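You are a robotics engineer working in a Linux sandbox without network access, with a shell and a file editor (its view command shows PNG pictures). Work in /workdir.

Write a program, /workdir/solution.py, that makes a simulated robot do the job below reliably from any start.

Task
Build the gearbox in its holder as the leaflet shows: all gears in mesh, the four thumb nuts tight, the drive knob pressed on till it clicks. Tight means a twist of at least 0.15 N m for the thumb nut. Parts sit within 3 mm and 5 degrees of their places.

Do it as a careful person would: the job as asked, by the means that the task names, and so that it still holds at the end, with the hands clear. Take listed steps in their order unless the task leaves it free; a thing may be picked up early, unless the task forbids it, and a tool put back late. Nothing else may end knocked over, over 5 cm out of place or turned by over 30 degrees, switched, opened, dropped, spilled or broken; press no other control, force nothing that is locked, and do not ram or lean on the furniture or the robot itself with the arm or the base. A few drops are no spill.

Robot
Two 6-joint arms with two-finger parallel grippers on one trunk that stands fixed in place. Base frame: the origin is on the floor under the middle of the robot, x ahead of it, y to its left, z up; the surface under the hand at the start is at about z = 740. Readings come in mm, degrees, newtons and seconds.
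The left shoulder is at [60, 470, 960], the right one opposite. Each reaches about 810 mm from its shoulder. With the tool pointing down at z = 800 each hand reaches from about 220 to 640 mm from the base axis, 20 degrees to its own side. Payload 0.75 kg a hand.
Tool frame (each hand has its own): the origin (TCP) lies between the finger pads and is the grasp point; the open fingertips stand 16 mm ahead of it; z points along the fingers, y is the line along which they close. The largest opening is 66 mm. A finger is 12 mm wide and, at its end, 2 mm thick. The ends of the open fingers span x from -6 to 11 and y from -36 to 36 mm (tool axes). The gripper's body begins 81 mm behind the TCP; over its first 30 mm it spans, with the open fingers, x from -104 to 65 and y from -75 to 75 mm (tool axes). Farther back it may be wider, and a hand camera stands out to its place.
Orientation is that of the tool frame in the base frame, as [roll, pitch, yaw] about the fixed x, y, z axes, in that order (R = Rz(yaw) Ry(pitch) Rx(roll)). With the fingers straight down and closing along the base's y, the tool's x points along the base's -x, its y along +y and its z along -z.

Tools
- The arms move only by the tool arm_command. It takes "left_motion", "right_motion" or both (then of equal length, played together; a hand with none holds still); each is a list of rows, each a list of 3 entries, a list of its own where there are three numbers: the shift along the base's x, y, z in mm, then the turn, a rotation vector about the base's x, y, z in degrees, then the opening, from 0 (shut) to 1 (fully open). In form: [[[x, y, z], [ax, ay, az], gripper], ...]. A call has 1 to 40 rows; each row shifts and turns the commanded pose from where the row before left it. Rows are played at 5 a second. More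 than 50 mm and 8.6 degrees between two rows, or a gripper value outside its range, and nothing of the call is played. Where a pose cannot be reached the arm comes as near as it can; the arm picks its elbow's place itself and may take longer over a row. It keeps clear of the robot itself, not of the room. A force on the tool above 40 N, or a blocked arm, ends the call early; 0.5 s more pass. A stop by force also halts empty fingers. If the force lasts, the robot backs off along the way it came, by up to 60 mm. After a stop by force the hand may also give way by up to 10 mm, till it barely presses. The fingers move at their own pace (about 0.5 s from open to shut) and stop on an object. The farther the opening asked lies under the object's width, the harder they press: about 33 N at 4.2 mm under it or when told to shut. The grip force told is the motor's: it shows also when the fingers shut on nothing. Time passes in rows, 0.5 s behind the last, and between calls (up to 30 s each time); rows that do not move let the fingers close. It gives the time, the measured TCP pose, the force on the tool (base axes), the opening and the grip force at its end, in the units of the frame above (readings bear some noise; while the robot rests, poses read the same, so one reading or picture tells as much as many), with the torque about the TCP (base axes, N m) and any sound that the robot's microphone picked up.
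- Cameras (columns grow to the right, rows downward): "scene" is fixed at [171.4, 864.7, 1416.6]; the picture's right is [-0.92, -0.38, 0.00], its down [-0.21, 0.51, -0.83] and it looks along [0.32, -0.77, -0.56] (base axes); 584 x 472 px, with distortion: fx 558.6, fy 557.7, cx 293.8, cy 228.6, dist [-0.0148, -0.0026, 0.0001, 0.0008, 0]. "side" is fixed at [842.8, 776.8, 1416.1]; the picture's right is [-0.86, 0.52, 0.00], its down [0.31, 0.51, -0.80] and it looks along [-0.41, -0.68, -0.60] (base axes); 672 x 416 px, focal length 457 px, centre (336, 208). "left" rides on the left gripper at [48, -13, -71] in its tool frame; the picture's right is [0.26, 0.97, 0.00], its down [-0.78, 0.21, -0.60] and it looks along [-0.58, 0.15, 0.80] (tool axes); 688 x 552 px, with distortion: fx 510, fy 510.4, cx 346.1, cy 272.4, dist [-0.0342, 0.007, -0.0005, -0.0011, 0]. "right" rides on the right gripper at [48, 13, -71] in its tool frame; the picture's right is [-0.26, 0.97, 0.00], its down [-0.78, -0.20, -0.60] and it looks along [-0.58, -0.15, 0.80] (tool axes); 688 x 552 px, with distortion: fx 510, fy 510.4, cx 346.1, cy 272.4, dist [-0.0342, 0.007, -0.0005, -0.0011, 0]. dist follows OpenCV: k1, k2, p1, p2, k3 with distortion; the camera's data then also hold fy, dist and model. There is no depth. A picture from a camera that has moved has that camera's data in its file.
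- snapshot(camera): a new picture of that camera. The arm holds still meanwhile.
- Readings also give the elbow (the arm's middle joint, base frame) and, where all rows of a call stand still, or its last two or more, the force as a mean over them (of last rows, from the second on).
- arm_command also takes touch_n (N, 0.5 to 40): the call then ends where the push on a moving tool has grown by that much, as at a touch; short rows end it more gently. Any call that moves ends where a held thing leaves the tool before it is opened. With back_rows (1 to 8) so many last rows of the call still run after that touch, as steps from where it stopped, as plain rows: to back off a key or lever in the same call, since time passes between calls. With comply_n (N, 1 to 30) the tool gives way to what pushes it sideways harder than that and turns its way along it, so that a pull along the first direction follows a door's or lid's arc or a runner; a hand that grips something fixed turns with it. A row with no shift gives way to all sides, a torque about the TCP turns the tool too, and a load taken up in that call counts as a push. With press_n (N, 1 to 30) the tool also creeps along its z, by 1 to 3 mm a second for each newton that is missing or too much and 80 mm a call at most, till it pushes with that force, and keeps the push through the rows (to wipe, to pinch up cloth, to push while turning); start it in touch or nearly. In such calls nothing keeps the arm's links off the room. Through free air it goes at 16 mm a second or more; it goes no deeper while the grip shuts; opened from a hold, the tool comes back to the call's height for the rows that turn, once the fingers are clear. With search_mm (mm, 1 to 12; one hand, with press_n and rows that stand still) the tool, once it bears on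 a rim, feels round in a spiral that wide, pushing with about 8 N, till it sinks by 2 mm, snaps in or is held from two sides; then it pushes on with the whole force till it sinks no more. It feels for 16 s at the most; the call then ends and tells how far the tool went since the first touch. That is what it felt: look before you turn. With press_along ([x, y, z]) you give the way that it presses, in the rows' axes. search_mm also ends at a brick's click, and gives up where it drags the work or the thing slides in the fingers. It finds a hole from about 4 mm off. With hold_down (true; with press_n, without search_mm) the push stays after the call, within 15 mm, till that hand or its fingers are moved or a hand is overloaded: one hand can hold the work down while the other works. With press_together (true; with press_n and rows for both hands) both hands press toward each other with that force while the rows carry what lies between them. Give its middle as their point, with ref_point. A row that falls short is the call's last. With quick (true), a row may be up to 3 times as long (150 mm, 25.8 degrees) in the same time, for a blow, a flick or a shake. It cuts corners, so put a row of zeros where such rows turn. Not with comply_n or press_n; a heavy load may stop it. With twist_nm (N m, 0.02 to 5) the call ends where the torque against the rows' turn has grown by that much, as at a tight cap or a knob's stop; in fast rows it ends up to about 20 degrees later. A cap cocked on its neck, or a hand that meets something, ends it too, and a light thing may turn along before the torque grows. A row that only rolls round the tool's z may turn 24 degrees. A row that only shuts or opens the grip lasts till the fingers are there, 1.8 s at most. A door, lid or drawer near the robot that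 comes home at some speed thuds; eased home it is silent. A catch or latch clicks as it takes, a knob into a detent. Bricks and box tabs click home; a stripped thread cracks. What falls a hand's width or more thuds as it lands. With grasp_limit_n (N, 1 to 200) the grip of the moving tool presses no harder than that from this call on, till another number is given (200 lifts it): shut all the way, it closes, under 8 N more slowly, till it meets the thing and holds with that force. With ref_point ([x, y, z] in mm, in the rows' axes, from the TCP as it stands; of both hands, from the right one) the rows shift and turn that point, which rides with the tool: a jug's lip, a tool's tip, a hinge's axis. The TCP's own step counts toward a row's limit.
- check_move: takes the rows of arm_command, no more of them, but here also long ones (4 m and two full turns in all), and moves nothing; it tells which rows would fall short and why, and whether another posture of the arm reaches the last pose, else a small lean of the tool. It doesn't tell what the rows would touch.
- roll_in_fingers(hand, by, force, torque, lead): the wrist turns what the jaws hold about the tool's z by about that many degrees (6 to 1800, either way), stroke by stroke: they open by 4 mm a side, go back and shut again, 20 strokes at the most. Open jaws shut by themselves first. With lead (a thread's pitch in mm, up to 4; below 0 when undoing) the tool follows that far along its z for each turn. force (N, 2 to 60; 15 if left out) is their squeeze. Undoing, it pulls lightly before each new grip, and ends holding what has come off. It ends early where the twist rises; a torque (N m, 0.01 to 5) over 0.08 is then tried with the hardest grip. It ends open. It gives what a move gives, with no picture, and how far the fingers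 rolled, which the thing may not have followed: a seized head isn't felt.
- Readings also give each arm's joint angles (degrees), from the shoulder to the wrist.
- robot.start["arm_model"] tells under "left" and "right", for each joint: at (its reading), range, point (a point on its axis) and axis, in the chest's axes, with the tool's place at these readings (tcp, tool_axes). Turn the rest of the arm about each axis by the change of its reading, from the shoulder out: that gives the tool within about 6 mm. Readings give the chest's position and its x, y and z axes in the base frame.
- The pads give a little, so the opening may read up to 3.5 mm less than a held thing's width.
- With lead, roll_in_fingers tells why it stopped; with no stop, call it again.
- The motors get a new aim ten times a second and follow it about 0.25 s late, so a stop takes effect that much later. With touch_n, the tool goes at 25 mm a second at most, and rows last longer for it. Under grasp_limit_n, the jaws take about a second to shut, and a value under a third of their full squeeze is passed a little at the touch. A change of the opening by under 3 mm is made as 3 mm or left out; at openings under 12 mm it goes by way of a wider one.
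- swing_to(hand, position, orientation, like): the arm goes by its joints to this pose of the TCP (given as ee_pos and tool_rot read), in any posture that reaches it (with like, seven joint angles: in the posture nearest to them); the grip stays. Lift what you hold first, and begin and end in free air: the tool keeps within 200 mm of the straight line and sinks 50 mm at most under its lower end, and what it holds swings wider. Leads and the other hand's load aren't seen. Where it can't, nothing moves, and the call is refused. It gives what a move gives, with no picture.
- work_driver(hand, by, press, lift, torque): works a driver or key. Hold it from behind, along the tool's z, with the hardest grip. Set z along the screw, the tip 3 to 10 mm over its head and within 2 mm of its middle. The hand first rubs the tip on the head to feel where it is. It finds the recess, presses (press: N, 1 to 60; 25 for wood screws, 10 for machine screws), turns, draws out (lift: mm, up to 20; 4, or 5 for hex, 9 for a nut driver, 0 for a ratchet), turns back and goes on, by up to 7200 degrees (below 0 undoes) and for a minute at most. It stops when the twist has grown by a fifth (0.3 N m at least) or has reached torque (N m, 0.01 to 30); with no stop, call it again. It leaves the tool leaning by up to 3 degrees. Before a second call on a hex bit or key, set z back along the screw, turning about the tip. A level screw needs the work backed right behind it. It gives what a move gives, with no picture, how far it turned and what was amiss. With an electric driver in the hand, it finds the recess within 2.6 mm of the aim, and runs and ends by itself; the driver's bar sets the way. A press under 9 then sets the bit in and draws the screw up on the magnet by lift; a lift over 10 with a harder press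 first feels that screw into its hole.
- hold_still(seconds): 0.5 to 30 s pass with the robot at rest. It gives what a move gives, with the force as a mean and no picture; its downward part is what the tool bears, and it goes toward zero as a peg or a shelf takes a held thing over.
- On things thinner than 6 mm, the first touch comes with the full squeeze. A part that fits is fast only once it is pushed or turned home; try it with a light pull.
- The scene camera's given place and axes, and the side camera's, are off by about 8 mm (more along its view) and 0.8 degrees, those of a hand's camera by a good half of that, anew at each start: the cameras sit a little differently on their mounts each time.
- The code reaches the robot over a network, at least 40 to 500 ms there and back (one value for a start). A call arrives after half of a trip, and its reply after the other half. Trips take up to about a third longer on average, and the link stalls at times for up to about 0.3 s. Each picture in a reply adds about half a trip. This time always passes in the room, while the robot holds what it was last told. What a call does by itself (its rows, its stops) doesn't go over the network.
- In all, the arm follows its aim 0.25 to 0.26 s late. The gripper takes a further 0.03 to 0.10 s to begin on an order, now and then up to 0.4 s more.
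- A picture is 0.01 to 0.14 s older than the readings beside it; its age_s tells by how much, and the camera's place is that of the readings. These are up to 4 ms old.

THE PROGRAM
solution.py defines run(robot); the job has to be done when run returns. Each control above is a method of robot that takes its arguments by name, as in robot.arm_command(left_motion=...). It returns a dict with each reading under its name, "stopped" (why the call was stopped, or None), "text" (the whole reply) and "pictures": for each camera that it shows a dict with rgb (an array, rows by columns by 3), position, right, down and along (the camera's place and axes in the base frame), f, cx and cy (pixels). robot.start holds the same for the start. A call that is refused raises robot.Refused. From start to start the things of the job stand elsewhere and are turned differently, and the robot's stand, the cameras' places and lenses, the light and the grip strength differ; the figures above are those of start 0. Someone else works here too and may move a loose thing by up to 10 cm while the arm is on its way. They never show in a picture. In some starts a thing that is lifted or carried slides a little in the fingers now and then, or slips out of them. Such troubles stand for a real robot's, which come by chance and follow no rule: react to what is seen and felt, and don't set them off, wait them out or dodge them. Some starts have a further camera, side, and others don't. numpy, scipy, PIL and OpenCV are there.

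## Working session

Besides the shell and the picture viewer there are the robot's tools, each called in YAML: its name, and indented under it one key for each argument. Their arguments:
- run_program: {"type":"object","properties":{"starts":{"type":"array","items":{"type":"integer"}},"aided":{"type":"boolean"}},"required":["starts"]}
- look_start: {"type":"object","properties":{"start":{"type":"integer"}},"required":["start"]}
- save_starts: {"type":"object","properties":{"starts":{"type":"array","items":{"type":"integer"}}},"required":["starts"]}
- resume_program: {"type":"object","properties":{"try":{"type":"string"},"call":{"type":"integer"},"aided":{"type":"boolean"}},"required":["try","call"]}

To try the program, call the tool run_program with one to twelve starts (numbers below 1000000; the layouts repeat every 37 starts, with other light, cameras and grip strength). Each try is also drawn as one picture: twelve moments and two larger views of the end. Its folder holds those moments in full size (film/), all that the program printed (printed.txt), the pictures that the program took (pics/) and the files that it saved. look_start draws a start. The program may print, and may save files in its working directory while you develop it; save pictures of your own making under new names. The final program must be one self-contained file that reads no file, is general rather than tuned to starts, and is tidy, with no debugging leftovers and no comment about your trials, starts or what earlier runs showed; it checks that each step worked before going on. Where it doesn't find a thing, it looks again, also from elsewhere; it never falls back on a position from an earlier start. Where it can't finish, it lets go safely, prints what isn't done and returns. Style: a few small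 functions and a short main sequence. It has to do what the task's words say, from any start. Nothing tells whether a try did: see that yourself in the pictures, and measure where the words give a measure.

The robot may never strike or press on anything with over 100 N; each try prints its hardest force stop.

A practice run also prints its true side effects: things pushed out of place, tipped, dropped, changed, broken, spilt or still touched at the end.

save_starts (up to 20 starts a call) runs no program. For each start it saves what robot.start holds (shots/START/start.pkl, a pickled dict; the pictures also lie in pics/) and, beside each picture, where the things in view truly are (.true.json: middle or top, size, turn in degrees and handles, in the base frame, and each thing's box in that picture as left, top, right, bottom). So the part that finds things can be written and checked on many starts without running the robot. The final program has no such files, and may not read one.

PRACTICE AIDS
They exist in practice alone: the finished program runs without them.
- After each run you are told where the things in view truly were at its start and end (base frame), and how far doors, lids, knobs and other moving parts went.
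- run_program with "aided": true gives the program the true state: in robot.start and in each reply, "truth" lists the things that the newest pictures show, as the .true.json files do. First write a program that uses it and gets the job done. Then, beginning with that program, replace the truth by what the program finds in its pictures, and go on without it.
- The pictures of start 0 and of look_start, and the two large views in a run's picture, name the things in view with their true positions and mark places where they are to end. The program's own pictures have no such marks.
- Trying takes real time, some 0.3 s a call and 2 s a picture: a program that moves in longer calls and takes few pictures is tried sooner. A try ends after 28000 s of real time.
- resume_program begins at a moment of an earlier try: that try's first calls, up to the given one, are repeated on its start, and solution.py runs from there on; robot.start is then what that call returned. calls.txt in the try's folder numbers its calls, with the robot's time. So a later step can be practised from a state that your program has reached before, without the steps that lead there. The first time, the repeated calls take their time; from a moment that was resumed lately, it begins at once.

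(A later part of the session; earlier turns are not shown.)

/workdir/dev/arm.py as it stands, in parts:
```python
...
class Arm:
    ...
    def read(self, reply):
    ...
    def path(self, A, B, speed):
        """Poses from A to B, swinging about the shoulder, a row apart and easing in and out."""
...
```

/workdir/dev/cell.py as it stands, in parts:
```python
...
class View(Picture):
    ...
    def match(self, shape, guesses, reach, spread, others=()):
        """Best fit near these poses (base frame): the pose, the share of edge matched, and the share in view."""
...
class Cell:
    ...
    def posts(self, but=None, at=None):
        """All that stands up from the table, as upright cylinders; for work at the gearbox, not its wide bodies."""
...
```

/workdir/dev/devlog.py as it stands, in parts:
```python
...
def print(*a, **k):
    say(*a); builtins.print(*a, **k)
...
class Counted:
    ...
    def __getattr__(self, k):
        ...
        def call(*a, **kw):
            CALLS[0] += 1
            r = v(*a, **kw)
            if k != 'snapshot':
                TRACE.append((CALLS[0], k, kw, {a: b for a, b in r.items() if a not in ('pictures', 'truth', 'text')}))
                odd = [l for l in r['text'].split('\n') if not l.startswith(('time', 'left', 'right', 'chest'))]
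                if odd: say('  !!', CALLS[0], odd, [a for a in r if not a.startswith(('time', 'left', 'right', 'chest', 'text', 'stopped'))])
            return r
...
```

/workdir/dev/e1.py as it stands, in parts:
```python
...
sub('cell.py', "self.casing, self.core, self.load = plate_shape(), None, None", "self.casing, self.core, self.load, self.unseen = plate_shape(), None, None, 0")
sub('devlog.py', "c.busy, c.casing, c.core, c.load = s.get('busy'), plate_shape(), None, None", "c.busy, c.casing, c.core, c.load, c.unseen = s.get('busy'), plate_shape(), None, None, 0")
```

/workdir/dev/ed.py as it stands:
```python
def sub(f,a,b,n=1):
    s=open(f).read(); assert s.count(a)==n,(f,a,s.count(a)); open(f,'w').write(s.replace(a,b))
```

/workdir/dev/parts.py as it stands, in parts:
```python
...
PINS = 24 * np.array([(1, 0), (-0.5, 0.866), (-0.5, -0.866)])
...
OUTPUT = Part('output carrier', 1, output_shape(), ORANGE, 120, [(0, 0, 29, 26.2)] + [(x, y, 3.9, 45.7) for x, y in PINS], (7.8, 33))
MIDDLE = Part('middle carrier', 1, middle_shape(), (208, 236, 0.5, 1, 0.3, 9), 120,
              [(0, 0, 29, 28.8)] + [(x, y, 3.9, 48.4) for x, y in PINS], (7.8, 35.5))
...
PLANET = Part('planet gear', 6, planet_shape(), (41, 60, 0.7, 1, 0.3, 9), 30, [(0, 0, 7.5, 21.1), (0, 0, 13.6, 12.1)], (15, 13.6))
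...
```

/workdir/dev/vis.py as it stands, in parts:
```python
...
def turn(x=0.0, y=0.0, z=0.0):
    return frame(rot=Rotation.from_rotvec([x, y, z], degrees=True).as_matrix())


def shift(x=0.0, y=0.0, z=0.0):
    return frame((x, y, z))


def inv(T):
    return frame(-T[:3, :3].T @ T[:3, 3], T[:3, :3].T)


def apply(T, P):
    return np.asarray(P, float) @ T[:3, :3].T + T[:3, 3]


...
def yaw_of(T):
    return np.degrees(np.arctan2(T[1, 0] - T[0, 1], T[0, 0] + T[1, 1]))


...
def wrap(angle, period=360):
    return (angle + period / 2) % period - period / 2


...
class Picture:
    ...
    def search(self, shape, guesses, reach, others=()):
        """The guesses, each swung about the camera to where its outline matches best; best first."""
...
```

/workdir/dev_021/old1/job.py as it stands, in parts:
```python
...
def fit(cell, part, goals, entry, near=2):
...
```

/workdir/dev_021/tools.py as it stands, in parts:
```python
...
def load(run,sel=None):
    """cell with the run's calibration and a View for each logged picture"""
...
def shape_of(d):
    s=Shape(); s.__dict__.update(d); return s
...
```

View /workdir/pics/a.png

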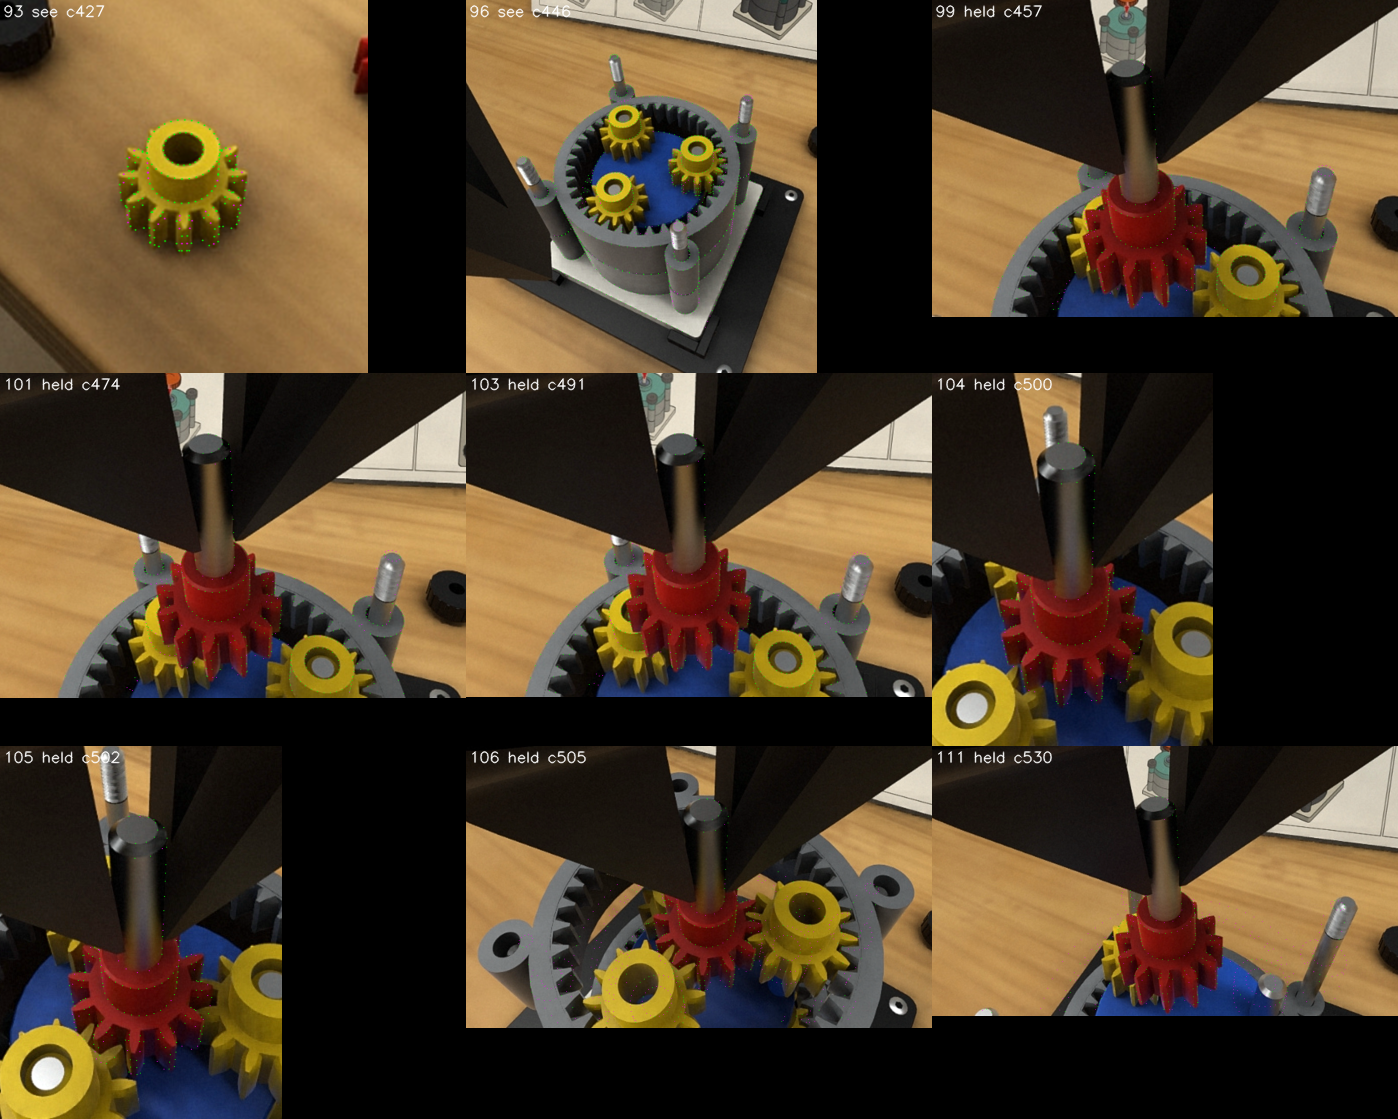

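```bash
cd /workdir/dev; cat > t7.py <<'E'
import re,glob,os,sys,collections
rows=collections.defaultdict(list)
for d in sorted(glob.glob('/workdir/runs/02[4-9]_*')+glob.glob('/workdir/runs/03*_*')):
    if len(sys.argv)>1 and not re.search(sys.argv[1],d): continue
    f=d+'/log.txt' if os.path.exists(d+'/log.txt') else d+'/printed.txt'
    sp=st=0; g=''
    for l in open(f):
        if l.startswith('   spiral'): sp+=1
        if l.startswith('  stuck'): st+=1
        m=re.match(r'  grip (\w)\w+ merit \S+ lean (\d+)',l)
        if m: g=m[1]+m[2]
        m=re.match(r'== ([a-z ]+) (\d+): ',l)
        if m and m[1]!='setback' and not m[1].startswith('tight'):
            rows[m[1]].append(f"{d.split('start')[1]}:{g}:{sp}/{st}" if sp else '.'); sp=st=0
    if sp: rows['END'].append(f"{d.split('start')[1]}:{g}:{sp}/{st}")
for k,v in rows.items(): print(k,len(v),'clean',v.count('.'),' '.join(x for x in v if x!='.'))
E
python3 t7.py; grep -n -E '^(== (not|setb)|Not done|[a-z ]+: |missing|Trying)|stuck|heard|!!' ../runs/025_start{20,22,23,25,29,30,33,34}/log.txt | cut -c9-190
```

```text
output carrier 23 clean 18 1:l15:1/0 31:l15:1/0 19:l0:1/0 22:l20:1/0 34:r20:1/0
ring gear 44 clean 31 1:l30:1/0 10:l30:1/0 15:l30:2/0 31:l20:1/0 31:l25:1/0 8:l20:1/0 8:l25:1/0 9:l35:1/0 23:l0:1/0 26:r35:1/0 26:r35:1/0 33:l35:1/0 34:r45:1/0
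planet gear 132 clean 80 0:l20:1/0 0:l25:1/0 0:r35:1/0 1:l20:3/0 1:l20:1/0 1:r25:1/0 10:l15:1/0 10:l20:1/0 10:l35:1/0 10:l8:11/0 10:l20:1/0 11:r20:1/0 13:l0:1/0 13:l15:4/0 13:l8:1/0 15:l30:2/0 16:l20:3/0 16:l8:1/0 17:l0:1/0 3:l15:1/0 3:r35:2/0 3:r25:1/0 3:l20:5/0 31:l25:1/0 8:l25:2/0 9:r30:1/0 9:r35:1/0 19:l0:1/0 20:r35:1/0 20:r30:1/0 20:l15:1/0 22:l20:1/0 22:l25:4/0 22:r35:1/0 23:l20:4/1 25:l15:1/0 25:l15:1/0 25:l20:1/0 26:r30:1/0 26:r20:1/0 26:r30:1/0 26:r15:3/1 30:r20:1/0 30:r30:7/0 32:l25:1/0 33:r20:1/0 33:r8:1/0 33:r15:1/0 33:r20:6/0 34:r15:1/0 34:r8:1/0 34:r20:3/0
middle carrier 21 clean 8 1:l15:1/0 10:l8:1/0 16:l25:1/0 31:l15:1/0 8:l15:1/0 20:l20:1/0 22:l30:1/0 23:l0:1/0 25:l8:1/0 26:r20:1/0 29:l8:1/0 33:r8:1/0 34:l25:1/0
sun gear 20 clean 3 0:l20:11/3 1:l8:11/2 16:l15:4/1 3:l15:2/0 31:l30:1/0 8:l15:1/0 9:l30:2/0 19:l8:2/0 20:l15:2/0 22:l20:4/1 23:l0:1/0 25:l15:1/0 29:l0:1/0 30:l20:1/0 32:l15:1/0 33:r15:17/5 34:r15:2/0
cover 20 clean 15 13:l35:1/0 3:r30:1/0 9:r35:1/0 22:r35:1/0 25:r30:1/0
ball bearing 18 clean 14 13:l8:23/5 19:l25:1/0 20:r35:3/0 30:r25:1/0
thumb nut 72 clean 68 0:l35:1/0 10:l20:1/0 13:l0:1/0 31:l15:1/0
drive knob 18 clean 12 10:l15:1/0 11:r8:1/0 13:l8:27/8 20:r35:1/0 25:r35:1/0 32:l25:1/0
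END 3 clean 0 17:l8:6/1 3:l20:3/0 26:r20:18/4
025_start20/log.txt:205:planet gear: it lies badly in the fingers
025_start20/log.txt:206:== setback 1: call 182 t 322 cpu 50 real 522
025_start20/log.txt:372:  !! 315 ['heard: thud', 'stopped in row 5 (left hand): the held thing left the tool; the commanded pose is now the measured one'] ['heard', 'pictures']
025_start20/log.txt:373:planet gear: the left arm stopped in row 5 (left hand): the held thing left the tool; the commanded pose is now the measured one
025_start20/log.txt:374:== setback 2: call 315 t 550 cpu 73 real 843
025_start20/log.txt:375:Trying again: it is not in the fingers
025_start20/log.txt:1104:  !! 1127 ['heard: snap'] ['heard', 'pictures']
025_start22/log.txt:272:== not seated
025_start22/log.txt:273:== setback 1: call 237 t 455 cpu 59 real 744
025_start22/log.txt:583:  stuck at 12.1
025_start22/log.txt:1207:  !! 1282 ['heard: snap'] ['heard', 'pictures']
025_start23/log.txt:96:  !! 98 ['stops so far: 1, the hardest at 40 N', 'stopped in row 2 (left hand): the force on the tool passed its limit at 40 N (the readings are from after the
025_start23/log.txt:97:planet gear: the left arm stopped in row 2 (left hand): the force on the tool passed its limit at 40 N (the readings are from after the stop); the commanded po
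025_start23/log.txt:98:== setback 1: call 98 t 177 cpu 39 real 333
025_start23/log.txt:99:  !! 99 ['stops so far: 1, the hardest at 40 N'] ['stops so far', 'pictures']
025_start23/log.txt:100:  !! 100 ['stops so far: 1, the hardest at 40 N'] ['stops so far', 'pictures']
025_start23/log.txt:101:  !! 101 ['stops so far: 1, the hardest at 40 N'] ['stops so far', 'pictures']
025_start23/log.txt:104:  !! 103 ['stops so far: 1, the hardest at 40 N'] ['stops so far', 'pictures']
025_start23/log.txt:109:  !! 105 ['stops so far: 1, the hardest at 40 N'] ['stops so far', 'pictures']
025_start23/log.txt:110:  !! 106 ['stops so far: 1, the hardest at 40 N'] ['stops so far', 'pictures']
025_start23/log.txt:112:  !! 107 ['stops so far: 1, the hardest at 40 N'] ['stops so far', 'pictures']
025_start23/log.txt:115:  !! 108 ['stops so far: 1, the hardest at 40 N'] ['stops so far', 'pictures']
025_start23/log.txt:117:  !! 109 ['stops so far: 1, the hardest at 40 N'] ['stops so far', 'pictures']
025_start23/log.txt:118:  !! 110 ['stops so far: 1, the hardest at 40 N'] ['stops so far', 'pictures']
025_start23/log.txt:122:  !! 112 ['stops so far: 1, the hardest at 40 N'] ['stops so far', 'pictures']
025_start23/log.txt:123:  !! 113 ['stops so far: 1, the hardest at 40 N'] ['stops so far', 'pictures']
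025_start23/log.txt:125:  !! 114 ['stops so far: 1, the hardest at 40 N'] ['stops so far', 'pictures']
025_start23/log.txt:127:  !! 115 ['stops so far: 1, the hardest at 40 N'] ['stops so far', 'pictures']
025_start23/log.txt:129:  !! 116 ['stops so far: 1, the hardest at 40 N'] ['stops so far', 'pictures']
025_start23/log.txt:131:  !! 117 ['stops so far: 1, the hardest at 40 N'] ['stops so far', 'pictures']
025_start23/log.txt:132:  !! 118 ['stops so far: 1, the hardest at 40 N'] ['stops so far', 'pictures']
025_start23/log.txt:133:  !! 119 ['stops so far: 1, the hardest at 40 N'] ['stops so far', 'pictures']
025_start23/log.txt:138:  !! 121 ['stops so far: 1, the hardest at 40 N'] ['stops so far', 'pictures']
025_start23/log.txt:140:  !! 122 ['stops so far: 1, the hardest at 40 N'] ['stops so far', 'pictures']
025_start23/log.txt:143:  !! 123 ['stops so far: 1, the hardest at 40 N'] ['stops so far', 'pictures']
025_start23/log.txt:145:  !! 124 ['stops so far: 1, the hardest at 40 N'] ['stops so far', 'pictures']
025_start23/log.txt:146:  !! 125 ['stops so far: 1, the hardest at 40 N'] ['stops so far', 'pictures']
025_start23/log.txt:150:  !! 127 ['stops so far: 1, the hardest at 40 N'] ['stops so far', 'pictures']
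025_start23/log.txt:151:  !! 128 ['stops so far: 1, the hardest at 40 N'] ['stops so far', 'pictures']
025_start23/log.txt:156:  !! 130 ['stops so far: 1, the hardest at 40 N'] ['stops so far', 'pictures']
025_start23/log.txt:159:  !! 131 ['stops so far: 1, the hardest at 40 N'] ['stops so far', 'pictures']
025_start23/log.txt:161:  !! 132 ['stops so far: 1, the hardest at 40 N'] ['stops so far', 'pictures']
025_start23/log.txt:163:  !! 133 ['stops so far: 1, the hardest at 40 N'] ['stops so far', 'pictures']
025_start23/log.txt:165:  !! 134 ['stops so far: 1, the hardest at 40 N'] ['stops so far', 'pictures']
025_start23/log.txt:167:  !! 135 ['stops so far: 1, the hardest at 40 N'] ['stops so far', 'pictures']
025_start23/log.txt:168:  !! 136 ['stops so far: 1, the hardest at 40 N'] ['stops so far', 'pictures']
025_start23/log.txt:169:  !! 137 ['stops so far: 1, the hardest at 40 N'] ['stops so far', 'pictures']
025_start23/log.txt:170:  !! 138 ['stops so far: 1, the hardest at 40 N'] ['stops so far', 'pictures']
025_start23/log.txt:178:  !! 140 ['stops so far: 1, the hardest at 40 N'] ['stops so far', 'pictures']
025_start23/log.txt:183:  !! 142 ['stops so far: 1, the hardest at 40 N'] ['stops so far', 'pictures']
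025_start23/log.txt:185:  !! 143 ['stops so far: 1, the hardest at 40 N'] ['stops so far', 'pictures']
025_start23/log.txt:188:  !! 144 ['stops so far: 1, the hardest at 40 N'] ['stops so far', 'pictures']
025_start23/log.txt:190:  !! 145 ['stops so far: 1, the hardest at 40 N'] ['stops so far', 'pictures']
025_start23/log.txt:191:  !! 146 ['stops so far: 1, the hardest at 40 N'] ['stops so far', 'pictures']
025_start23/log.txt:195:  !! 148 ['stops so far: 1, the hardest at 40 N'] ['stops so far', 'pictures']
025_start23/log.txt:196:  !! 149 ['stops so far: 1, the hardest at 40 N'] ['stops so far', 'pictures']
025_start23/log.txt:202:  !! 151 ['stops so far: 1, the hardest at 40 N'] ['stops so far', 'pictures']
025_start23/log.txt:205:  !! 152 ['stops so far: 1, the hardest at 40 N'] ['stops so far', 'pictures']
025_start23/log.txt:207:  !! 153 ['stops so far: 1, the hardest at 40 N'] ['stops so far', 'pictures']
025_start23/log.txt:209:  !! 154 ['stops so far: 1, the hardest at 40 N'] ['stops so far', 'pictures']
025_start23/log.txt:211:  !! 155 ['stops so far: 1, the hardest at 40 N'] ['stops so far', 'pictures']
025_start23/log.txt:213:  !! 156 ['stops so far: 1, the hardest at 40 N'] ['stops so far', 'pictures']
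025_start23/log.txt:215:  !! 157 ['stops so far: 1, the hardest at 40 N'] ['stops so far', 'pictures']
025_start23/log.txt:217:  !! 158 ['stops so far: 1, the hardest at 40 N'] ['stops so far', 'pictures']
025_start23/log.txt:219:  !! 159 ['stops so far: 1, the hardest at 40 N'] ['stops so far', 'pictures']
025_start23/log.txt:221:  !! 160 ['stops so far: 1, the hardest at 40 N'] ['stops so far', 'pictures']
025_start23/log.txt:223:  !! 161 ['stops so far: 1, the hardest at 40 N'] ['stops so far', 'pictures']
025_start23/log.txt:225:  !! 162 ['stops so far: 1, the hardest at 40 N'] ['stops so far', 'pictures']
025_start23/log.txt:227:  !! 163 ['stops so far: 1, the hardest at 40 N'] ['stops so far', 'pictures']
025_start23/log.txt:229:  !! 164 ['stops so far: 1, the hardest at 40 N'] ['stops so far', 'pictures']
025_start23/log.txt:231:  !! 165 ['stops so far: 1, the hardest at 40 N'] ['stops so far', 'pictures']
025_start23/log.txt:233:  !! 166 ['stops so far: 1, the hardest at 40 N'] ['stops so far', 'pictures']
025_start23/log.txt:235:  !! 167 ['stops so far: 1, the hardest at 40 N'] ['stops so far', 'pictures']
025_start23/log.txt:237:  !! 168 ['stops so far: 1, the hardest at 40 N'] ['stops so far', 'pictures']
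025_start23/log.txt:239:  !! 169 ['stops so far: 1, the hardest at 40 N'] ['stops so far', 'pictures']
025_start23/log.txt:241:  !! 170 ['stops so far: 1, the hardest at 40 N'] ['stops so far', 'pictures']
025_start23/log.txt:243:  !! 171 ['stops so far: 1, the hardest at 40 N'] ['stops so far', 'pictures']
025_start23/log.txt:244:  !! 172 ['stops so far: 1, the hardest at 40 N'] ['stops so far', 'pictures']
025_start23/log.txt:245:  !! 173 ['stops so far: 1, the hardest at 40 N'] ['stops so far', 'pictures']
025_start23/log.txt:246:  !! 174 ['stops so far: 1, the hardest at 40 N'] ['stops so far', 'pictures']
025_start23/log.txt:254:  !! 176 ['stops so far: 1, the hardest at 40 N'] ['stops so far', 'pictures']
025_start23/log.txt:259:  !! 178 ['stops so far: 1, the hardest at 40 N'] ['stops so far', 'pictures']
025_start23/log.txt:261:  !! 179 ['stops so far: 1, the hardest at 40 N'] ['stops so far', 'pictures']
025_start23/log.txt:264:  !! 180 ['stops so far: 1, the hardest at 40 N'] ['stops so far', 'pictures']
025_start23/log.txt:266:  !! 181 ['stops so far: 1, the hardest at 40 N'] ['stops so far', 'pictures']
025_start23/log.txt:267:  !! 182 ['stops so far: 1, the hardest at 40 N'] ['stops so far', 'pictures']
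025_start23/log.txt:271:  !! 184 ['stops so far: 1, the hardest at 40 N'] ['stops so far', 'pictures']
025_start23/log.txt:272:  !! 185 ['stops so far: 1, the hardest at 40 N'] ['stops so far', 'pictures']
025_start23/log.txt:278:  !! 187 ['stops so far: 1, the hardest at 40 N'] ['stops so far', 'pictures']
025_start23/log.txt:281:  !! 188 ['stops so far: 1, the hardest at 40 N'] ['stops so far', 'pictures']
025_start23/log.txt:283:  !! 189 ['stops so far: 1, the hardest at 40 N'] ['stops so far', 'pictures']
025_start23/log.txt:285:  !! 190 ['stops so far: 1, the hardest at 40 N'] ['stops so far', 'pictures']
025_start23/log.txt:287:  !! 191 ['stops so far: 1, the hardest at 40 N'] ['stops so far', 'pictures']
025_start23/log.txt:289:  !! 192 ['stops so far: 1, the hardest at 40 N'] ['stops so far', 'pictures']
025_start23/log.txt:291:  !! 193 ['stops so far: 1, the hardest at 40 N'] ['stops so far', 'pictures']
025_start23/log.txt:293:  !! 194 ['stops so far: 1, the hardest at 40 N'] ['stops so far', 'pictures']
025_start23/log.txt:295:  !! 195 ['stops so far: 1, the hardest at 40 N'] ['stops so far', 'pictures']
025_start23/log.txt:296:  !! 196 ['stops so far: 1, the hardest at 40 N'] ['stops so far', 'pictures']
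025_start23/log.txt:297:  !! 197 ['stops so far: 1, the hardest at 40 N'] ['stops so far', 'pictures']
025_start23/log.txt:298:  !! 198 ['stops so far: 1, the hardest at 40 N'] ['stops so far', 'pictures']
025_start23/log.txt:306:  !! 200 ['stops so far: 1, the hardest at 40 N'] ['stops so far', 'pictures']
025_start23/log.txt:311:  !! 202 ['stops so far: 1, the hardest at 40 N'] ['stops so far', 'pictures']
025_start23/log.txt:313:  !! 203 ['stops so far: 1, the hardest at 40 N'] ['stops so far', 'pictures']
025_start23/log.txt:316:  !! 204 ['stops so far: 1, the hardest at 40 N'] ['stops so far', 'pictures']
025_start23/log.txt:318:  !! 205 ['stops so far: 1, the hardest at 40 N'] ['stops so far', 'pictures']
025_start23/log.txt:319:  !! 206 ['stops so far: 1, the hardest at 40 N'] ['stops so far', 'pictures']
025_start23/log.txt:323:  !! 208 ['stops so far: 1, the hardest at 40 N'] ['stops so far', 'pictures']
025_start23/log.txt:324:  !! 209 ['stops so far: 1, the hardest at 40 N'] ['stops so far', 'pictures']
025_start23/log.txt:330:  !! 211 ['stops so far: 1, the hardest at 40 N'] ['stops so far', 'pictures']
025_start23/log.txt:333:  !! 212 ['stops so far: 1, the hardest at 40 N'] ['stops so far', 'pictures']
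025_start23/log.txt:335:  !! 213 ['stops so far: 1, the hardest at 40 N'] ['stops so far', 'pictures']
025_start23/log.txt:337:  !! 214 ['stops so far: 1, the hardest at 40 N'] ['stops so far', 'pictures']
025_start23/log.txt:339:  !! 215 ['stops so far: 1, the hardest at 40 N'] ['stops so far', 'pictures']
025_start23/log.txt:341:  !! 216 ['stops so far: 1, the hardest at 40 N'] ['stops so far', 'pictures']
025_start23/log.txt:343:  !! 217 ['stops so far: 1, the hardest at 40 N'] ['stops so far', 'pictures']
025_start23/log.txt:345:  !! 218 ['stops so far: 1, the hardest at 40 N'] ['stops so far', 'pictures']
025_start23/log.txt:347:  !! 219 ['stops so far: 1, the hardest at 40 N'] ['stops so far', 'pictures']
025_start23/log.txt:348:  !! 220 ['stops so far: 1, the hardest at 40 N'] ['stops so far', 'pictures']
025_start23/log.txt:349:  !! 221 ['stops so far: 1, the hardest at 40 N'] ['stops so far', 'pictures']
025_start23/log.txt:350:  !! 222 ['stops so far: 1, the hardest at 40 N'] ['stops so far', 'pictures']
025_start23/log.txt:358:  !! 224 ['stops so far: 1, the hardest at 40 N'] ['stops so far', 'pictures']
025_start23/log.txt:359:  !! 225 ['stops so far: 1, the hardest at 40 N'] ['stops so far', 'pictures']
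025_start23/log.txt:364:  !! 227 ['stops so far: 1, the hardest at 40 N'] ['stops so far', 'pictures']
025_start23/log.txt:365:  !! 228 ['stops so far: 1, the hardest at 40 N'] ['stops so far', 'pictures']
025_start23/log.txt:367:  !! 229 ['stops so far: 1, the hardest at 40 N'] ['stops so far', 'pictures']
025_start23/log.txt:370:  !! 230 ['stops so far: 1, the hardest at 40 N'] ['stops so far', 'pictures']
025_start23/log.txt:372:  !! 231 ['stops so far: 1, the hardest at 40 N'] ['stops so far', 'pictures']
025_start23/log.txt:374:  !! 232 ['stops so far: 1, the hardest at 40 N'] ['stops so far', 'pictures']
025_start23/log.txt:376:  !! 233 ['stops so far: 1, the hardest at 40 N'] ['stops so far', 'pictures']
025_start23/log.txt:377:  !! 234 ['stops so far: 1, the hardest at 40 N'] ['stops so far', 'pictures']
025_start23/log.txt:381:  !! 236 ['stops so far: 1, the hardest at 40 N'] ['stops so far', 'pictures']
025_start23/log.txt:382:  !! 237 ['stops so far: 1, the hardest at 40 N'] ['stops so far', 'pictures']
025_start23/log.txt:388:  !! 239 ['stops so far: 1, the hardest at 40 N'] ['stops so far', 'pictures']
< truncated lines 144-710 >
... at 40 N'] ['stops so far', 'pictures']
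025_start23/log.txt:1647:  !! 888 ['stops so far: 1, the hardest at 40 N'] ['stops so far', 'pictures']
025_start23/log.txt:1649:  !! 889 ['stops so far: 1, the hardest at 40 N'] ['stops so far', 'pictures']
025_start23/log.txt:1651:  !! 890 ['stops so far: 1, the hardest at 40 N'] ['stops so far', 'pictures']
025_start23/log.txt:1652:  !! 891 ['stops so far: 1, the hardest at 40 N'] ['stops so far', 'pictures']
025_start23/log.txt:1656:  !! 893 ['stops so far: 1, the hardest at 40 N'] ['stops so far', 'pictures']
025_start23/log.txt:1657:  !! 894 ['stops so far: 1, the hardest at 40 N'] ['stops so far', 'pictures']
025_start23/log.txt:1660:  !! 895 ['stops so far: 1, the hardest at 40 N'] ['stops so far', 'pictures']
025_start23/log.txt:1661:  !! 896 ['stops so far: 1, the hardest at 40 N'] ['stops so far', 'pictures']
025_start23/log.txt:1663:  !! 897 ['stops so far: 1, the hardest at 40 N'] ['stops so far', 'pictures']
025_start23/log.txt:1668:  !! 899 ['stops so far: 1, the hardest at 40 N'] ['stops so far', 'pictures']
025_start23/log.txt:1669:  !! 900 ['stops so far: 1, the hardest at 40 N'] ['stops so far', 'pictures']
025_start23/log.txt:1671:  !! 901 ['stops so far: 1, the hardest at 40 N'] ['stops so far', 'pictures']
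025_start23/log.txt:1673:  !! 902 ['stops so far: 1, the hardest at 40 N'] ['stops so far', 'pictures']
025_start23/log.txt:1675:  !! 903 ['stops so far: 1, the hardest at 40 N'] ['stops so far', 'pictures']
025_start23/log.txt:1677:  !! 904 ['stops so far: 1, the hardest at 40 N'] ['stops so far', 'pictures']
025_start23/log.txt:1679:  !! 905 ['stops so far: 1, the hardest at 40 N'] ['stops so far', 'pictures']
025_start23/log.txt:1681:  !! 906 ['stops so far: 1, the hardest at 40 N'] ['stops so far', 'pictures']
025_start23/log.txt:1683:  !! 907 ['stops so far: 1, the hardest at 40 N'] ['stops so far', 'pictures']
025_start23/log.txt:1685:  !! 908 ['stops so far: 1, the hardest at 40 N'] ['stops so far', 'pictures']
025_start23/log.txt:1687:  !! 909 ['stops so far: 1, the hardest at 40 N'] ['stops so far', 'pictures']
025_start23/log.txt:1689:  !! 910 ['stops so far: 1, the hardest at 40 N'] ['stops so far', 'pictures']
025_start23/log.txt:1691:  !! 911 ['stops so far: 1, the hardest at 40 N'] ['stops so far', 'pictures']
025_start23/log.txt:1692:  !! 912 ['stops so far: 1, the hardest at 40 N'] ['stops so far', 'pictures']
025_start23/log.txt:1693:  !! 913 ['stops so far: 1, the hardest at 40 N'] ['stops so far', 'pictures']
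025_start23/log.txt:1694:  !! 914 ['stops so far: 1, the hardest at 40 N'] ['stops so far', 'pictures']
025_start23/log.txt:1696:  !! 915 ['stops so far: 1, the hardest at 40 N'] ['stops so far', 'pictures']
025_start23/log.txt:1698:  !! 916 ['stops so far: 1, the hardest at 40 N'] ['stops so far', 'pictures']
025_start23/log.txt:1700:  !! 917 ['stops so far: 1, the hardest at 40 N'] ['stops so far', 'pictures']
025_start23/log.txt:1702:  !! 918 ['stops so far: 1, the hardest at 40 N'] ['stops so far', 'pictures']
025_start23/log.txt:1704:  !! 919 ['stops so far: 1, the hardest at 40 N'] ['stops so far', 'pictures']
025_start23/log.txt:1706:  !! 920 ['stops so far: 1, the hardest at 40 N'] ['stops so far', 'pictures']
025_start23/log.txt:1708:  !! 921 ['stops so far: 1, the hardest at 40 N'] ['stops so far', 'pictures']
025_start23/log.txt:1710:  !! 922 ['stops so far: 1, the hardest at 40 N'] ['stops so far', 'pictures']
025_start23/log.txt:1712:  !! 923 ['stops so far: 1, the hardest at 40 N'] ['stops so far', 'pictures']
025_start23/log.txt:1714:  !! 924 ['stops so far: 1, the hardest at 40 N'] ['stops so far', 'pictures']
025_start23/log.txt:1716:  !! 925 ['stops so far: 1, the hardest at 40 N'] ['stops so far', 'pictures']
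025_start23/log.txt:1717:  !! 926 ['stops so far: 1, the hardest at 40 N'] ['stops so far', 'pictures']
025_start23/log.txt:1718:  !! 927 ['stops so far: 1, the hardest at 40 N'] ['stops so far', 'pictures']
025_start23/log.txt:1719:  !! 928 ['stops so far: 1, the hardest at 40 N'] ['stops so far', 'pictures']
025_start23/log.txt:1721:  !! 929 ['stops so far: 1, the hardest at 40 N'] ['stops so far', 'pictures']
025_start23/log.txt:1723:  !! 930 ['stops so far: 1, the hardest at 40 N'] ['stops so far', 'pictures']
025_start23/log.txt:1725:  !! 931 ['stops so far: 1, the hardest at 40 N'] ['stops so far', 'pictures']
025_start23/log.txt:1727:  !! 932 ['stops so far: 1, the hardest at 40 N'] ['stops so far', 'pictures']
025_start23/log.txt:1728:  !! 933 ['stops so far: 1, the hardest at 40 N'] ['stops so far', 'pictures']
025_start23/log.txt:1732:  !! 935 ['stops so far: 1, the hardest at 40 N'] ['stops so far', 'pictures']
025_start23/log.txt:1733:  !! 936 ['stops so far: 1, the hardest at 40 N'] ['stops so far', 'pictures']
025_start23/log.txt:1736:  !! 937 ['stops so far: 1, the hardest at 40 N'] ['stops so far', 'pictures']
025_start23/log.txt:1738:  !! 938 ['stops so far: 1, the hardest at 40 N'] ['stops so far', 'pictures']
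025_start23/log.txt:1743:  !! 940 ['stops so far: 1, the hardest at 40 N'] ['stops so far', 'pictures']
025_start23/log.txt:1744:  !! 941 ['stops so far: 1, the hardest at 40 N'] ['stops so far', 'pictures']
025_start23/log.txt:1746:  !! 942 ['stops so far: 1, the hardest at 40 N'] ['stops so far', 'pictures']
025_start23/log.txt:1748:  !! 943 ['stops so far: 1, the hardest at 40 N'] ['stops so far', 'pictures']
025_start23/log.txt:1750:  !! 944 ['stops so far: 1, the hardest at 40 N'] ['stops so far', 'pictures']
025_start23/log.txt:1751:  !! 945 ['stops so far: 1, the hardest at 40 N'] ['stops so far', 'pictures']
025_start23/log.txt:1755:  !! 947 ['stops so far: 1, the hardest at 40 N'] ['stops so far', 'pictures']
025_start23/log.txt:1756:  !! 948 ['stops so far: 1, the hardest at 40 N'] ['stops so far', 'pictures']
025_start23/log.txt:1759:  !! 949 ['stops so far: 1, the hardest at 40 N'] ['stops so far', 'pictures']
025_start23/log.txt:1760:  !! 950 ['stops so far: 1, the hardest at 40 N'] ['stops so far', 'pictures']
025_start23/log.txt:1762:  !! 951 ['stops so far: 1, the hardest at 40 N'] ['stops so far', 'pictures']
025_start23/log.txt:1767:  !! 953 ['stops so far: 1, the hardest at 40 N'] ['stops so far', 'pictures']
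025_start23/log.txt:1768:  !! 954 ['stops so far: 1, the hardest at 40 N'] ['stops so far', 'pictures']
025_start23/log.txt:1770:  !! 955 ['stops so far: 1, the hardest at 40 N'] ['stops so far', 'pictures']
025_start23/log.txt:1772:  !! 956 ['stops so far: 1, the hardest at 40 N'] ['stops so far', 'pictures']
025_start23/log.txt:1774:  !! 957 ['stops so far: 1, the hardest at 40 N'] ['stops so far', 'pictures']
025_start23/log.txt:1775:  !! 958 ['stops so far: 1, the hardest at 40 N'] ['stops so far', 'pictures']
025_start23/log.txt:1779:  !! 960 ['stops so far: 1, the hardest at 40 N'] ['stops so far', 'pictures']
025_start23/log.txt:1780:  !! 961 ['stops so far: 1, the hardest at 40 N'] ['stops so far', 'pictures']
025_start23/log.txt:1783:  !! 962 ['stops so far: 1, the hardest at 40 N'] ['stops so far', 'pictures']
025_start23/log.txt:1785:  !! 963 ['stops so far: 1, the hardest at 40 N'] ['stops so far', 'pictures']
025_start23/log.txt:1790:  !! 965 ['stops so far: 1, the hardest at 40 N'] ['stops so far', 'pictures']
025_start23/log.txt:1791:  !! 966 ['stops so far: 1, the hardest at 40 N'] ['stops so far', 'pictures']
025_start23/log.txt:1793:  !! 967 ['stops so far: 1, the hardest at 40 N'] ['stops so far', 'pictures']
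025_start23/log.txt:1795:  !! 968 ['stops so far: 1, the hardest at 40 N'] ['stops so far', 'pictures']
025_start23/log.txt:1797:  !! 969 ['stops so far: 1, the hardest at 40 N'] ['stops so far', 'pictures']
025_start23/log.txt:1799:  !! 970 ['stops so far: 1, the hardest at 40 N'] ['stops so far', 'pictures']
025_start23/log.txt:1800:  !! 971 ['stops so far: 1, the hardest at 40 N'] ['stops so far', 'pictures']
025_start23/log.txt:1804:  !! 973 ['stops so far: 1, the hardest at 40 N'] ['stops so far', 'pictures']
025_start23/log.txt:1805:  !! 974 ['stops so far: 1, the hardest at 40 N'] ['stops so far', 'pictures']
025_start23/log.txt:1808:  !! 975 ['stops so far: 1, the hardest at 40 N'] ['stops so far', 'pictures']
025_start23/log.txt:1809:  !! 976 ['stops so far: 1, the hardest at 40 N'] ['stops so far', 'pictures']
025_start23/log.txt:1811:  !! 977 ['stops so far: 1, the hardest at 40 N'] ['stops so far', 'pictures']
025_start23/log.txt:1816:  !! 979 ['stops so far: 1, the hardest at 40 N'] ['stops so far', 'pictures']
025_start23/log.txt:1817:  !! 980 ['stops so far: 1, the hardest at 40 N'] ['stops so far', 'pictures']
025_start23/log.txt:1819:  !! 981 ['stops so far: 1, the hardest at 40 N'] ['stops so far', 'pictures']
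025_start23/log.txt:1821:  !! 982 ['stops so far: 1, the hardest at 40 N'] ['stops so far', 'pictures']
025_start23/log.txt:1823:  !! 983 ['stops so far: 1, the hardest at 40 N'] ['stops so far', 'pictures']
025_start23/log.txt:1824:  !! 984 ['stops so far: 1, the hardest at 40 N'] ['stops so far', 'pictures']
025_start23/log.txt:1828:  !! 986 ['stops so far: 1, the hardest at 40 N'] ['stops so far', 'pictures']
025_start23/log.txt:1829:  !! 987 ['stops so far: 1, the hardest at 40 N'] ['stops so far', 'pictures']
025_start23/log.txt:1831:  !! 988 ['stops so far: 1, the hardest at 40 N'] ['stops so far', 'pictures']
025_start23/log.txt:1832:  !! 989 ['stops so far: 1, the hardest at 40 N'] ['stops so far', 'pictures']
025_start23/log.txt:1837:  !! 991 ['stops so far: 1, the hardest at 40 N'] ['stops so far', 'pictures']
025_start23/log.txt:1838:  !! 992 ['stops so far: 1, the hardest at 40 N'] ['stops so far', 'pictures']
025_start23/log.txt:1840:  !! 993 ['stops so far: 1, the hardest at 40 N'] ['stops so far', 'pictures']
025_start23/log.txt:1843:  !! 994 ['stops so far: 1, the hardest at 40 N'] ['stops so far', 'pictures']
025_start23/log.txt:1845:  !! 995 ['stops so far: 1, the hardest at 40 N'] ['stops so far', 'pictures']
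025_start23/log.txt:1847:  !! 996 ['stops so far: 1, the hardest at 40 N'] ['stops so far', 'pictures']
025_start23/log.txt:1848:  !! 997 ['stops so far: 1, the hardest at 40 N'] ['stops so far', 'pictures']
025_start23/log.txt:1852:  !! 999 ['stops so far: 1, the hardest at 40 N'] ['stops so far', 'pictures']
025_start23/log.txt:1853:  !! 1000 ['stops so far: 1, the hardest at 40 N'] ['stops so far', 'pictures']
025_start23/log.txt:1859:  !! 1002 ['stops so far: 1, the hardest at 40 N'] ['stops so far', 'pictures']
025_start23/log.txt:1862:  !! 1003 ['stops so far: 1, the hardest at 40 N'] ['stops so far', 'pictures']
025_start23/log.txt:1864:  !! 1004 ['stops so far: 1, the hardest at 40 N'] ['stops so far', 'pictures']
025_start23/log.txt:1866:  !! 1005 ['stops so far: 1, the hardest at 40 N'] ['stops so far', 'pictures']
025_start23/log.txt:1868:  !! 1006 ['stops so far: 1, the hardest at 40 N'] ['stops so far', 'pictures']
025_start23/log.txt:1870:  !! 1007 ['stops so far: 1, the hardest at 40 N'] ['stops so far', 'pictures']
025_start23/log.txt:1872:  !! 1008 ['stops so far: 1, the hardest at 40 N'] ['stops so far', 'pictures']
025_start23/log.txt:1874:  !! 1009 ['stops so far: 1, the hardest at 40 N'] ['stops so far', 'pictures']
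025_start23/log.txt:1876:  !! 1010 ['stops so far: 1, the hardest at 40 N'] ['stops so far', 'pictures']
025_start23/log.txt:1878:  !! 1011 ['stops so far: 1, the hardest at 40 N'] ['stops so far', 'pictures']
025_start23/log.txt:1880:  !! 1012 ['stops so far: 1, the hardest at 40 N'] ['stops so far', 'pictures']
025_start23/log.txt:1882:  !! 1013 ['heard: snap', 'stops so far: 1, the hardest at 40 N'] ['heard', 'stops so far', 'pictures']
025_start23/log.txt:1884:  !! 1014 ['stops so far: 1, the hardest at 40 N'] ['stops so far', 'pictures']
025_start23/log.txt:1885:  !! 1015 ['stops so far: 1, the hardest at 40 N'] ['stops so far', 'pictures']
025_start23/log.txt:1888:  !! 1016 ['stops so far: 1, the hardest at 40 N'] ['stops so far', 'pictures']
025_start23/log.txt:1889:  !! 1017 ['stops so far: 1, the hardest at 40 N'] ['stops so far', 'pictures']
025_start25/log.txt:106:output carrier: it is not where it was
025_start25/log.txt:107:== setback 1: call 110 t 237 cpu 49 real 398
025_start25/log.txt:1084:  !! 1106 ['heard: snap'] ['heard', 'pictures']
025_start29/log.txt:116:output carrier: it lies badly in the fingers
025_start29/log.txt:117:== setback 1: call 116 t 216 cpu 51 real 407
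025_start29/log.txt:605:ball bearing: the fingers do not close on it
025_start29/log.txt:606:== setback 2: call 504 t 845 cpu 120 real 1421
025_start29/log.txt:1108:  !! 1032 ['heard: snap'] ['heard', 'pictures']
025_start30/log.txt:409:== not seated
025_start30/log.txt:410:== setback 1: call 344 t 612 cpu 81 real 930
025_start30/log.txt:447:== not seated
025_start30/log.txt:448:== setback 2: call 374 t 668 cpu 86 real 1058
025_start30/log.txt:1138:  !! 1145 ['heard: snap'] ['heard', 'pictures']
025_start33/log.txt:175:planet gear: the fingers do not close on it
025_start33/log.txt:176:== setback 1: call 164 t 365 cpu 42 real 541
025_start33/log.txt:401:== not seated
025_start33/log.txt:402:== setback 2: call 338 t 736 cpu 73 real 1113
025_start33/log.txt:556:  stuck at 12.1
025_start33/log.txt:574:  stuck at 11.3
025_start33/log.txt:594:  stuck at 11.7
025_start33/log.txt:613:  stuck at 12.0
025_start33/log.txt:634:  stuck at 11.8
025_start33/log.txt:636:sun gear: it does not go in
025_start33/log.txt:637:== setback 3: call 514 t 1151 cpu 98 real 2114
025_start33/log.txt:1204:  !! 1187 ['heard: snap'] ['heard', 'pictures']
025_start34/log.txt:172:planet gear: the fingers do not close on it
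025_start34/log.txt:173:== setback 1: call 161 t 328 cpu 46 real 492
025_start34/log.txt:451:== not seated
025_start34/log.txt:452:== setback 2: call 372 t 742 cpu 97 real 1176
025_start34/log.txt:588:  !! 478 ['heard: thud', 'stopped in row 11 (right hand): the held thing left the tool; the commanded pose is now the measured one'] ['heard', 'pictures']
025_start34/log.txt:589:ball bearing: the right arm stopped in row 11 (right hand): the held thing left the tool; the commanded pose is now the measured one
025_start34/log.txt:590:== setback 3: call 478 t 945 cpu 121 real 1579
025_start34/log.txt:591:Trying again: it is not in the fingers
025_start34/log.txt:605:== not seated
025_start34/log.txt:606:== setback 4: call 490 t 962 cpu 122 real 1603
025_start34/log.txt:610:ball bearing: it is not where it was
025_start34/log.txt:611:== setback 5: call 492 t 966 cpu 124 real 1609
025_start34/log.txt:617:ball bearing: it is not where it was
025_start34/log.txt:618:== setback 6: call 496 t 972 cpu 126 real 1618
025_start34/log.txt:629:ball bearing: the fingers do not close on it
025_start34/log.txt:630:== setback 7: call 506 t 991 cpu 129 real 1640
025_start34/log.txt:631:Not done: dev budget.
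```

```bash
cd /workdir/dev; sed -i '/stops so far/{/stopped in/!d}' ../runs/025_start23/log.txt
python3 - <<'E'
from ed import sub
sub('devlog.py',"('time', 'left', 'right', 'chest'))]","('time', 'left', 'right', 'chest', 'stops so far'))]")
E
cat > t8.py <<'E'
# phases of the planets before the sun / middle carrier goes in
from tools import *
from cell import *
import job, sys, re, os, glob
def planets(c,v,core,disc):
    out=[]
    C=inv(v.camera)
    casing,TC=v.log['fits'][-2]; casing=shape_of(casing)
    err=inv(C)@TC@inv(c.holder); C=C@err
    for k in range(3):
        x,y,z=apply(inv(c.holder)@core,(*PINS[k],disc)); a=np.degrees(np.arctan2(y,x))
        nom=c.holder@turn(z=a)@shift(24,0,z)@turn(z=15-3*a)
        oth=[v.fingers,(casing,C@c.holder)]
        f=[v.fit(PLANET.shape,C@nom@turn(z=d),(1,1,.5,.5,.5,6),oth,(4,3,2,2)) for d in (-10,-5,0,5,10)]
        T,share,_=max(f,key=lambda f:f[1]); P=inv(c.holder)@inv(C)@T
        out.append((P[0,3],P[1,3],yaw_of(P),share,wrap(yaw_of(inv(nom)@inv(C)@T),30)))
    return np.array(out)
for d in sorted(glob.glob('/workdir/runs/02[45]_*')):
    run=os.path.basename(d); f=d+'/log.txt' if os.path.exists(d+'/log.txt') else d+'/printed.txt'
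    L=open(f).read().split('\n'); M=pickle.load(open(d+'/marks.pkl','rb'))
    for name,part,nxt in (('planet gear 3',OUTPUT,'middle carrier 1'),('planet gear 6',MIDDLE,'sun gear 1')):
        if name not in M: continue
        i=next(i for i,l in enumerate(L) if l.startswith('== '+name))
        j=next((i for i,l in enumerate(L) if l.startswith('== '+nxt)),len(L))
        pic=int(re.match(r'  \[pic (\d+)',next(l for l in L[:i][::-1] if l.startswith('  [pic')))[1])
        c,V,D=load(run,[pic]); s=pickle.loads(M[name]); core=next(T for n,T,b in s['things'] if n==part.name)
        P=planets(c,V[pic],core,part.posts[0,3]); K=inv(c.holder)@core
        mid=P[:,:2].mean(0); ang=np.degrees(np.arctan2(*(P[:,1::-1]-mid[::-1]).T))
        # sun phase from each planet: tooth of sun faces the planet's gap
        ph=wrap(2*ang-P[:,2]+15-4*yaw_of(K),30)
        used=[l for l in L[i:j] if l.startswith('  core')][0]; dy=float(used.split(']')[0].split()[-1])
        sp=sum(l.startswith('   spiral') for l in L[i:j])
        print(run[1:],nxt[:3],'spirals',sp,'mid',mid,'core',K[:2,3],'dev',P[:,4],'sunphase',ph,'mean %.1f'%ph.mean(),'used %.1f'%(4*dy),'sh',P[:,3])
E
python3 t8.py
```

```text
24_start0 mid spirals 0 mid [0.09 0.01] core [0.17 0.01] dev [-10. -10. -10.] sunphase [ 8.81 10.27 10.92] mean 10.0 used -0.8 sh [0. 0. 0.]
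24_start0 sun spirals 11 mid [0.58 0.1 ] core [1.21 0.2 ] dev [-10. -10. -10.] sunphase [-12.26   2.79   9.46] mean -0.0 used 0.4 sh [0. 0. 0.]
24_start1 mid spirals 1 mid [-0.4  0. ] core [-0.81 -0.  ] dev [-10. -10. -10.] sunphase [14.82  4.87 10.31] mean 10.0 used -0.8 sh [0. 0. 0.]
24_start1 sun spirals 11 mid [-0.45 -0.26] core [-0.94 -0.51] dev [-10. -10. -10.] sunphase [-12.64   4.73   7.9 ] mean -0.0 used -0.0 sh [0. 0. 0.]
24_start10 mid spirals 1 mid [ 0.03 -0.19] core [ 0.06 -0.37] dev [-10. -10. -10.] sunphase [11.73  7.35 10.92] mean 10.0 used 0.2 sh [0. 0. 0.]
24_start10 sun spirals 0 mid [-0.05 -0.26] core [-0.09 -0.51] dev [-10. -10. -10.] sunphase [11.73  6.28 11.99] mean 10.0 used 1.2 sh [0. 0. 0.]
24_start11 mid spirals 0 mid [ 0.18 -0.03] core [ 0.35 -0.06] dev [-10. -10. -10.] sunphase [ 7.46 11.01 11.53] mean 10.0 used 0.0 sh [0. 0. 0.]
24_start11 sun spirals 0 mid [0.17 0.4 ] core [0.32 0.8 ] dev [-10. -10. -10.] sunphase [11.38  4.09 14.54] mean 10.0 used -0.4 sh [0. 0. 0.]
24_start13 mid spirals 0 mid [-0.1  0.2] core [-0.21  0.4 ] dev [-10. -10. -10.] sunphase [12.76  7.17 10.06] mean 10.0 used -0.4 sh [0. 0. 0.]
24_start13 sun spirals 0 mid [ 0.54 -0.13] core [ 1.12 -0.25] dev [-10. -10. -10.] sunphase [-13.65   2.49  11.16] mean 0.0 used 0.3 sh [0. 0. 0.]Traceback (most recent call last):
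  File "/workdir/dev/t8.py", line 31, in <module>
    used=[l for l in L[i:j] if l.startswith('  core')][0]; dy=float(used.split(']')[0].split()[-1])
         ~~~~~~~~~~~~~~~~~~~~~~~~~~~~~~~~~~~~~~~~~~~~~^^^
IndexError: list index out of range
```

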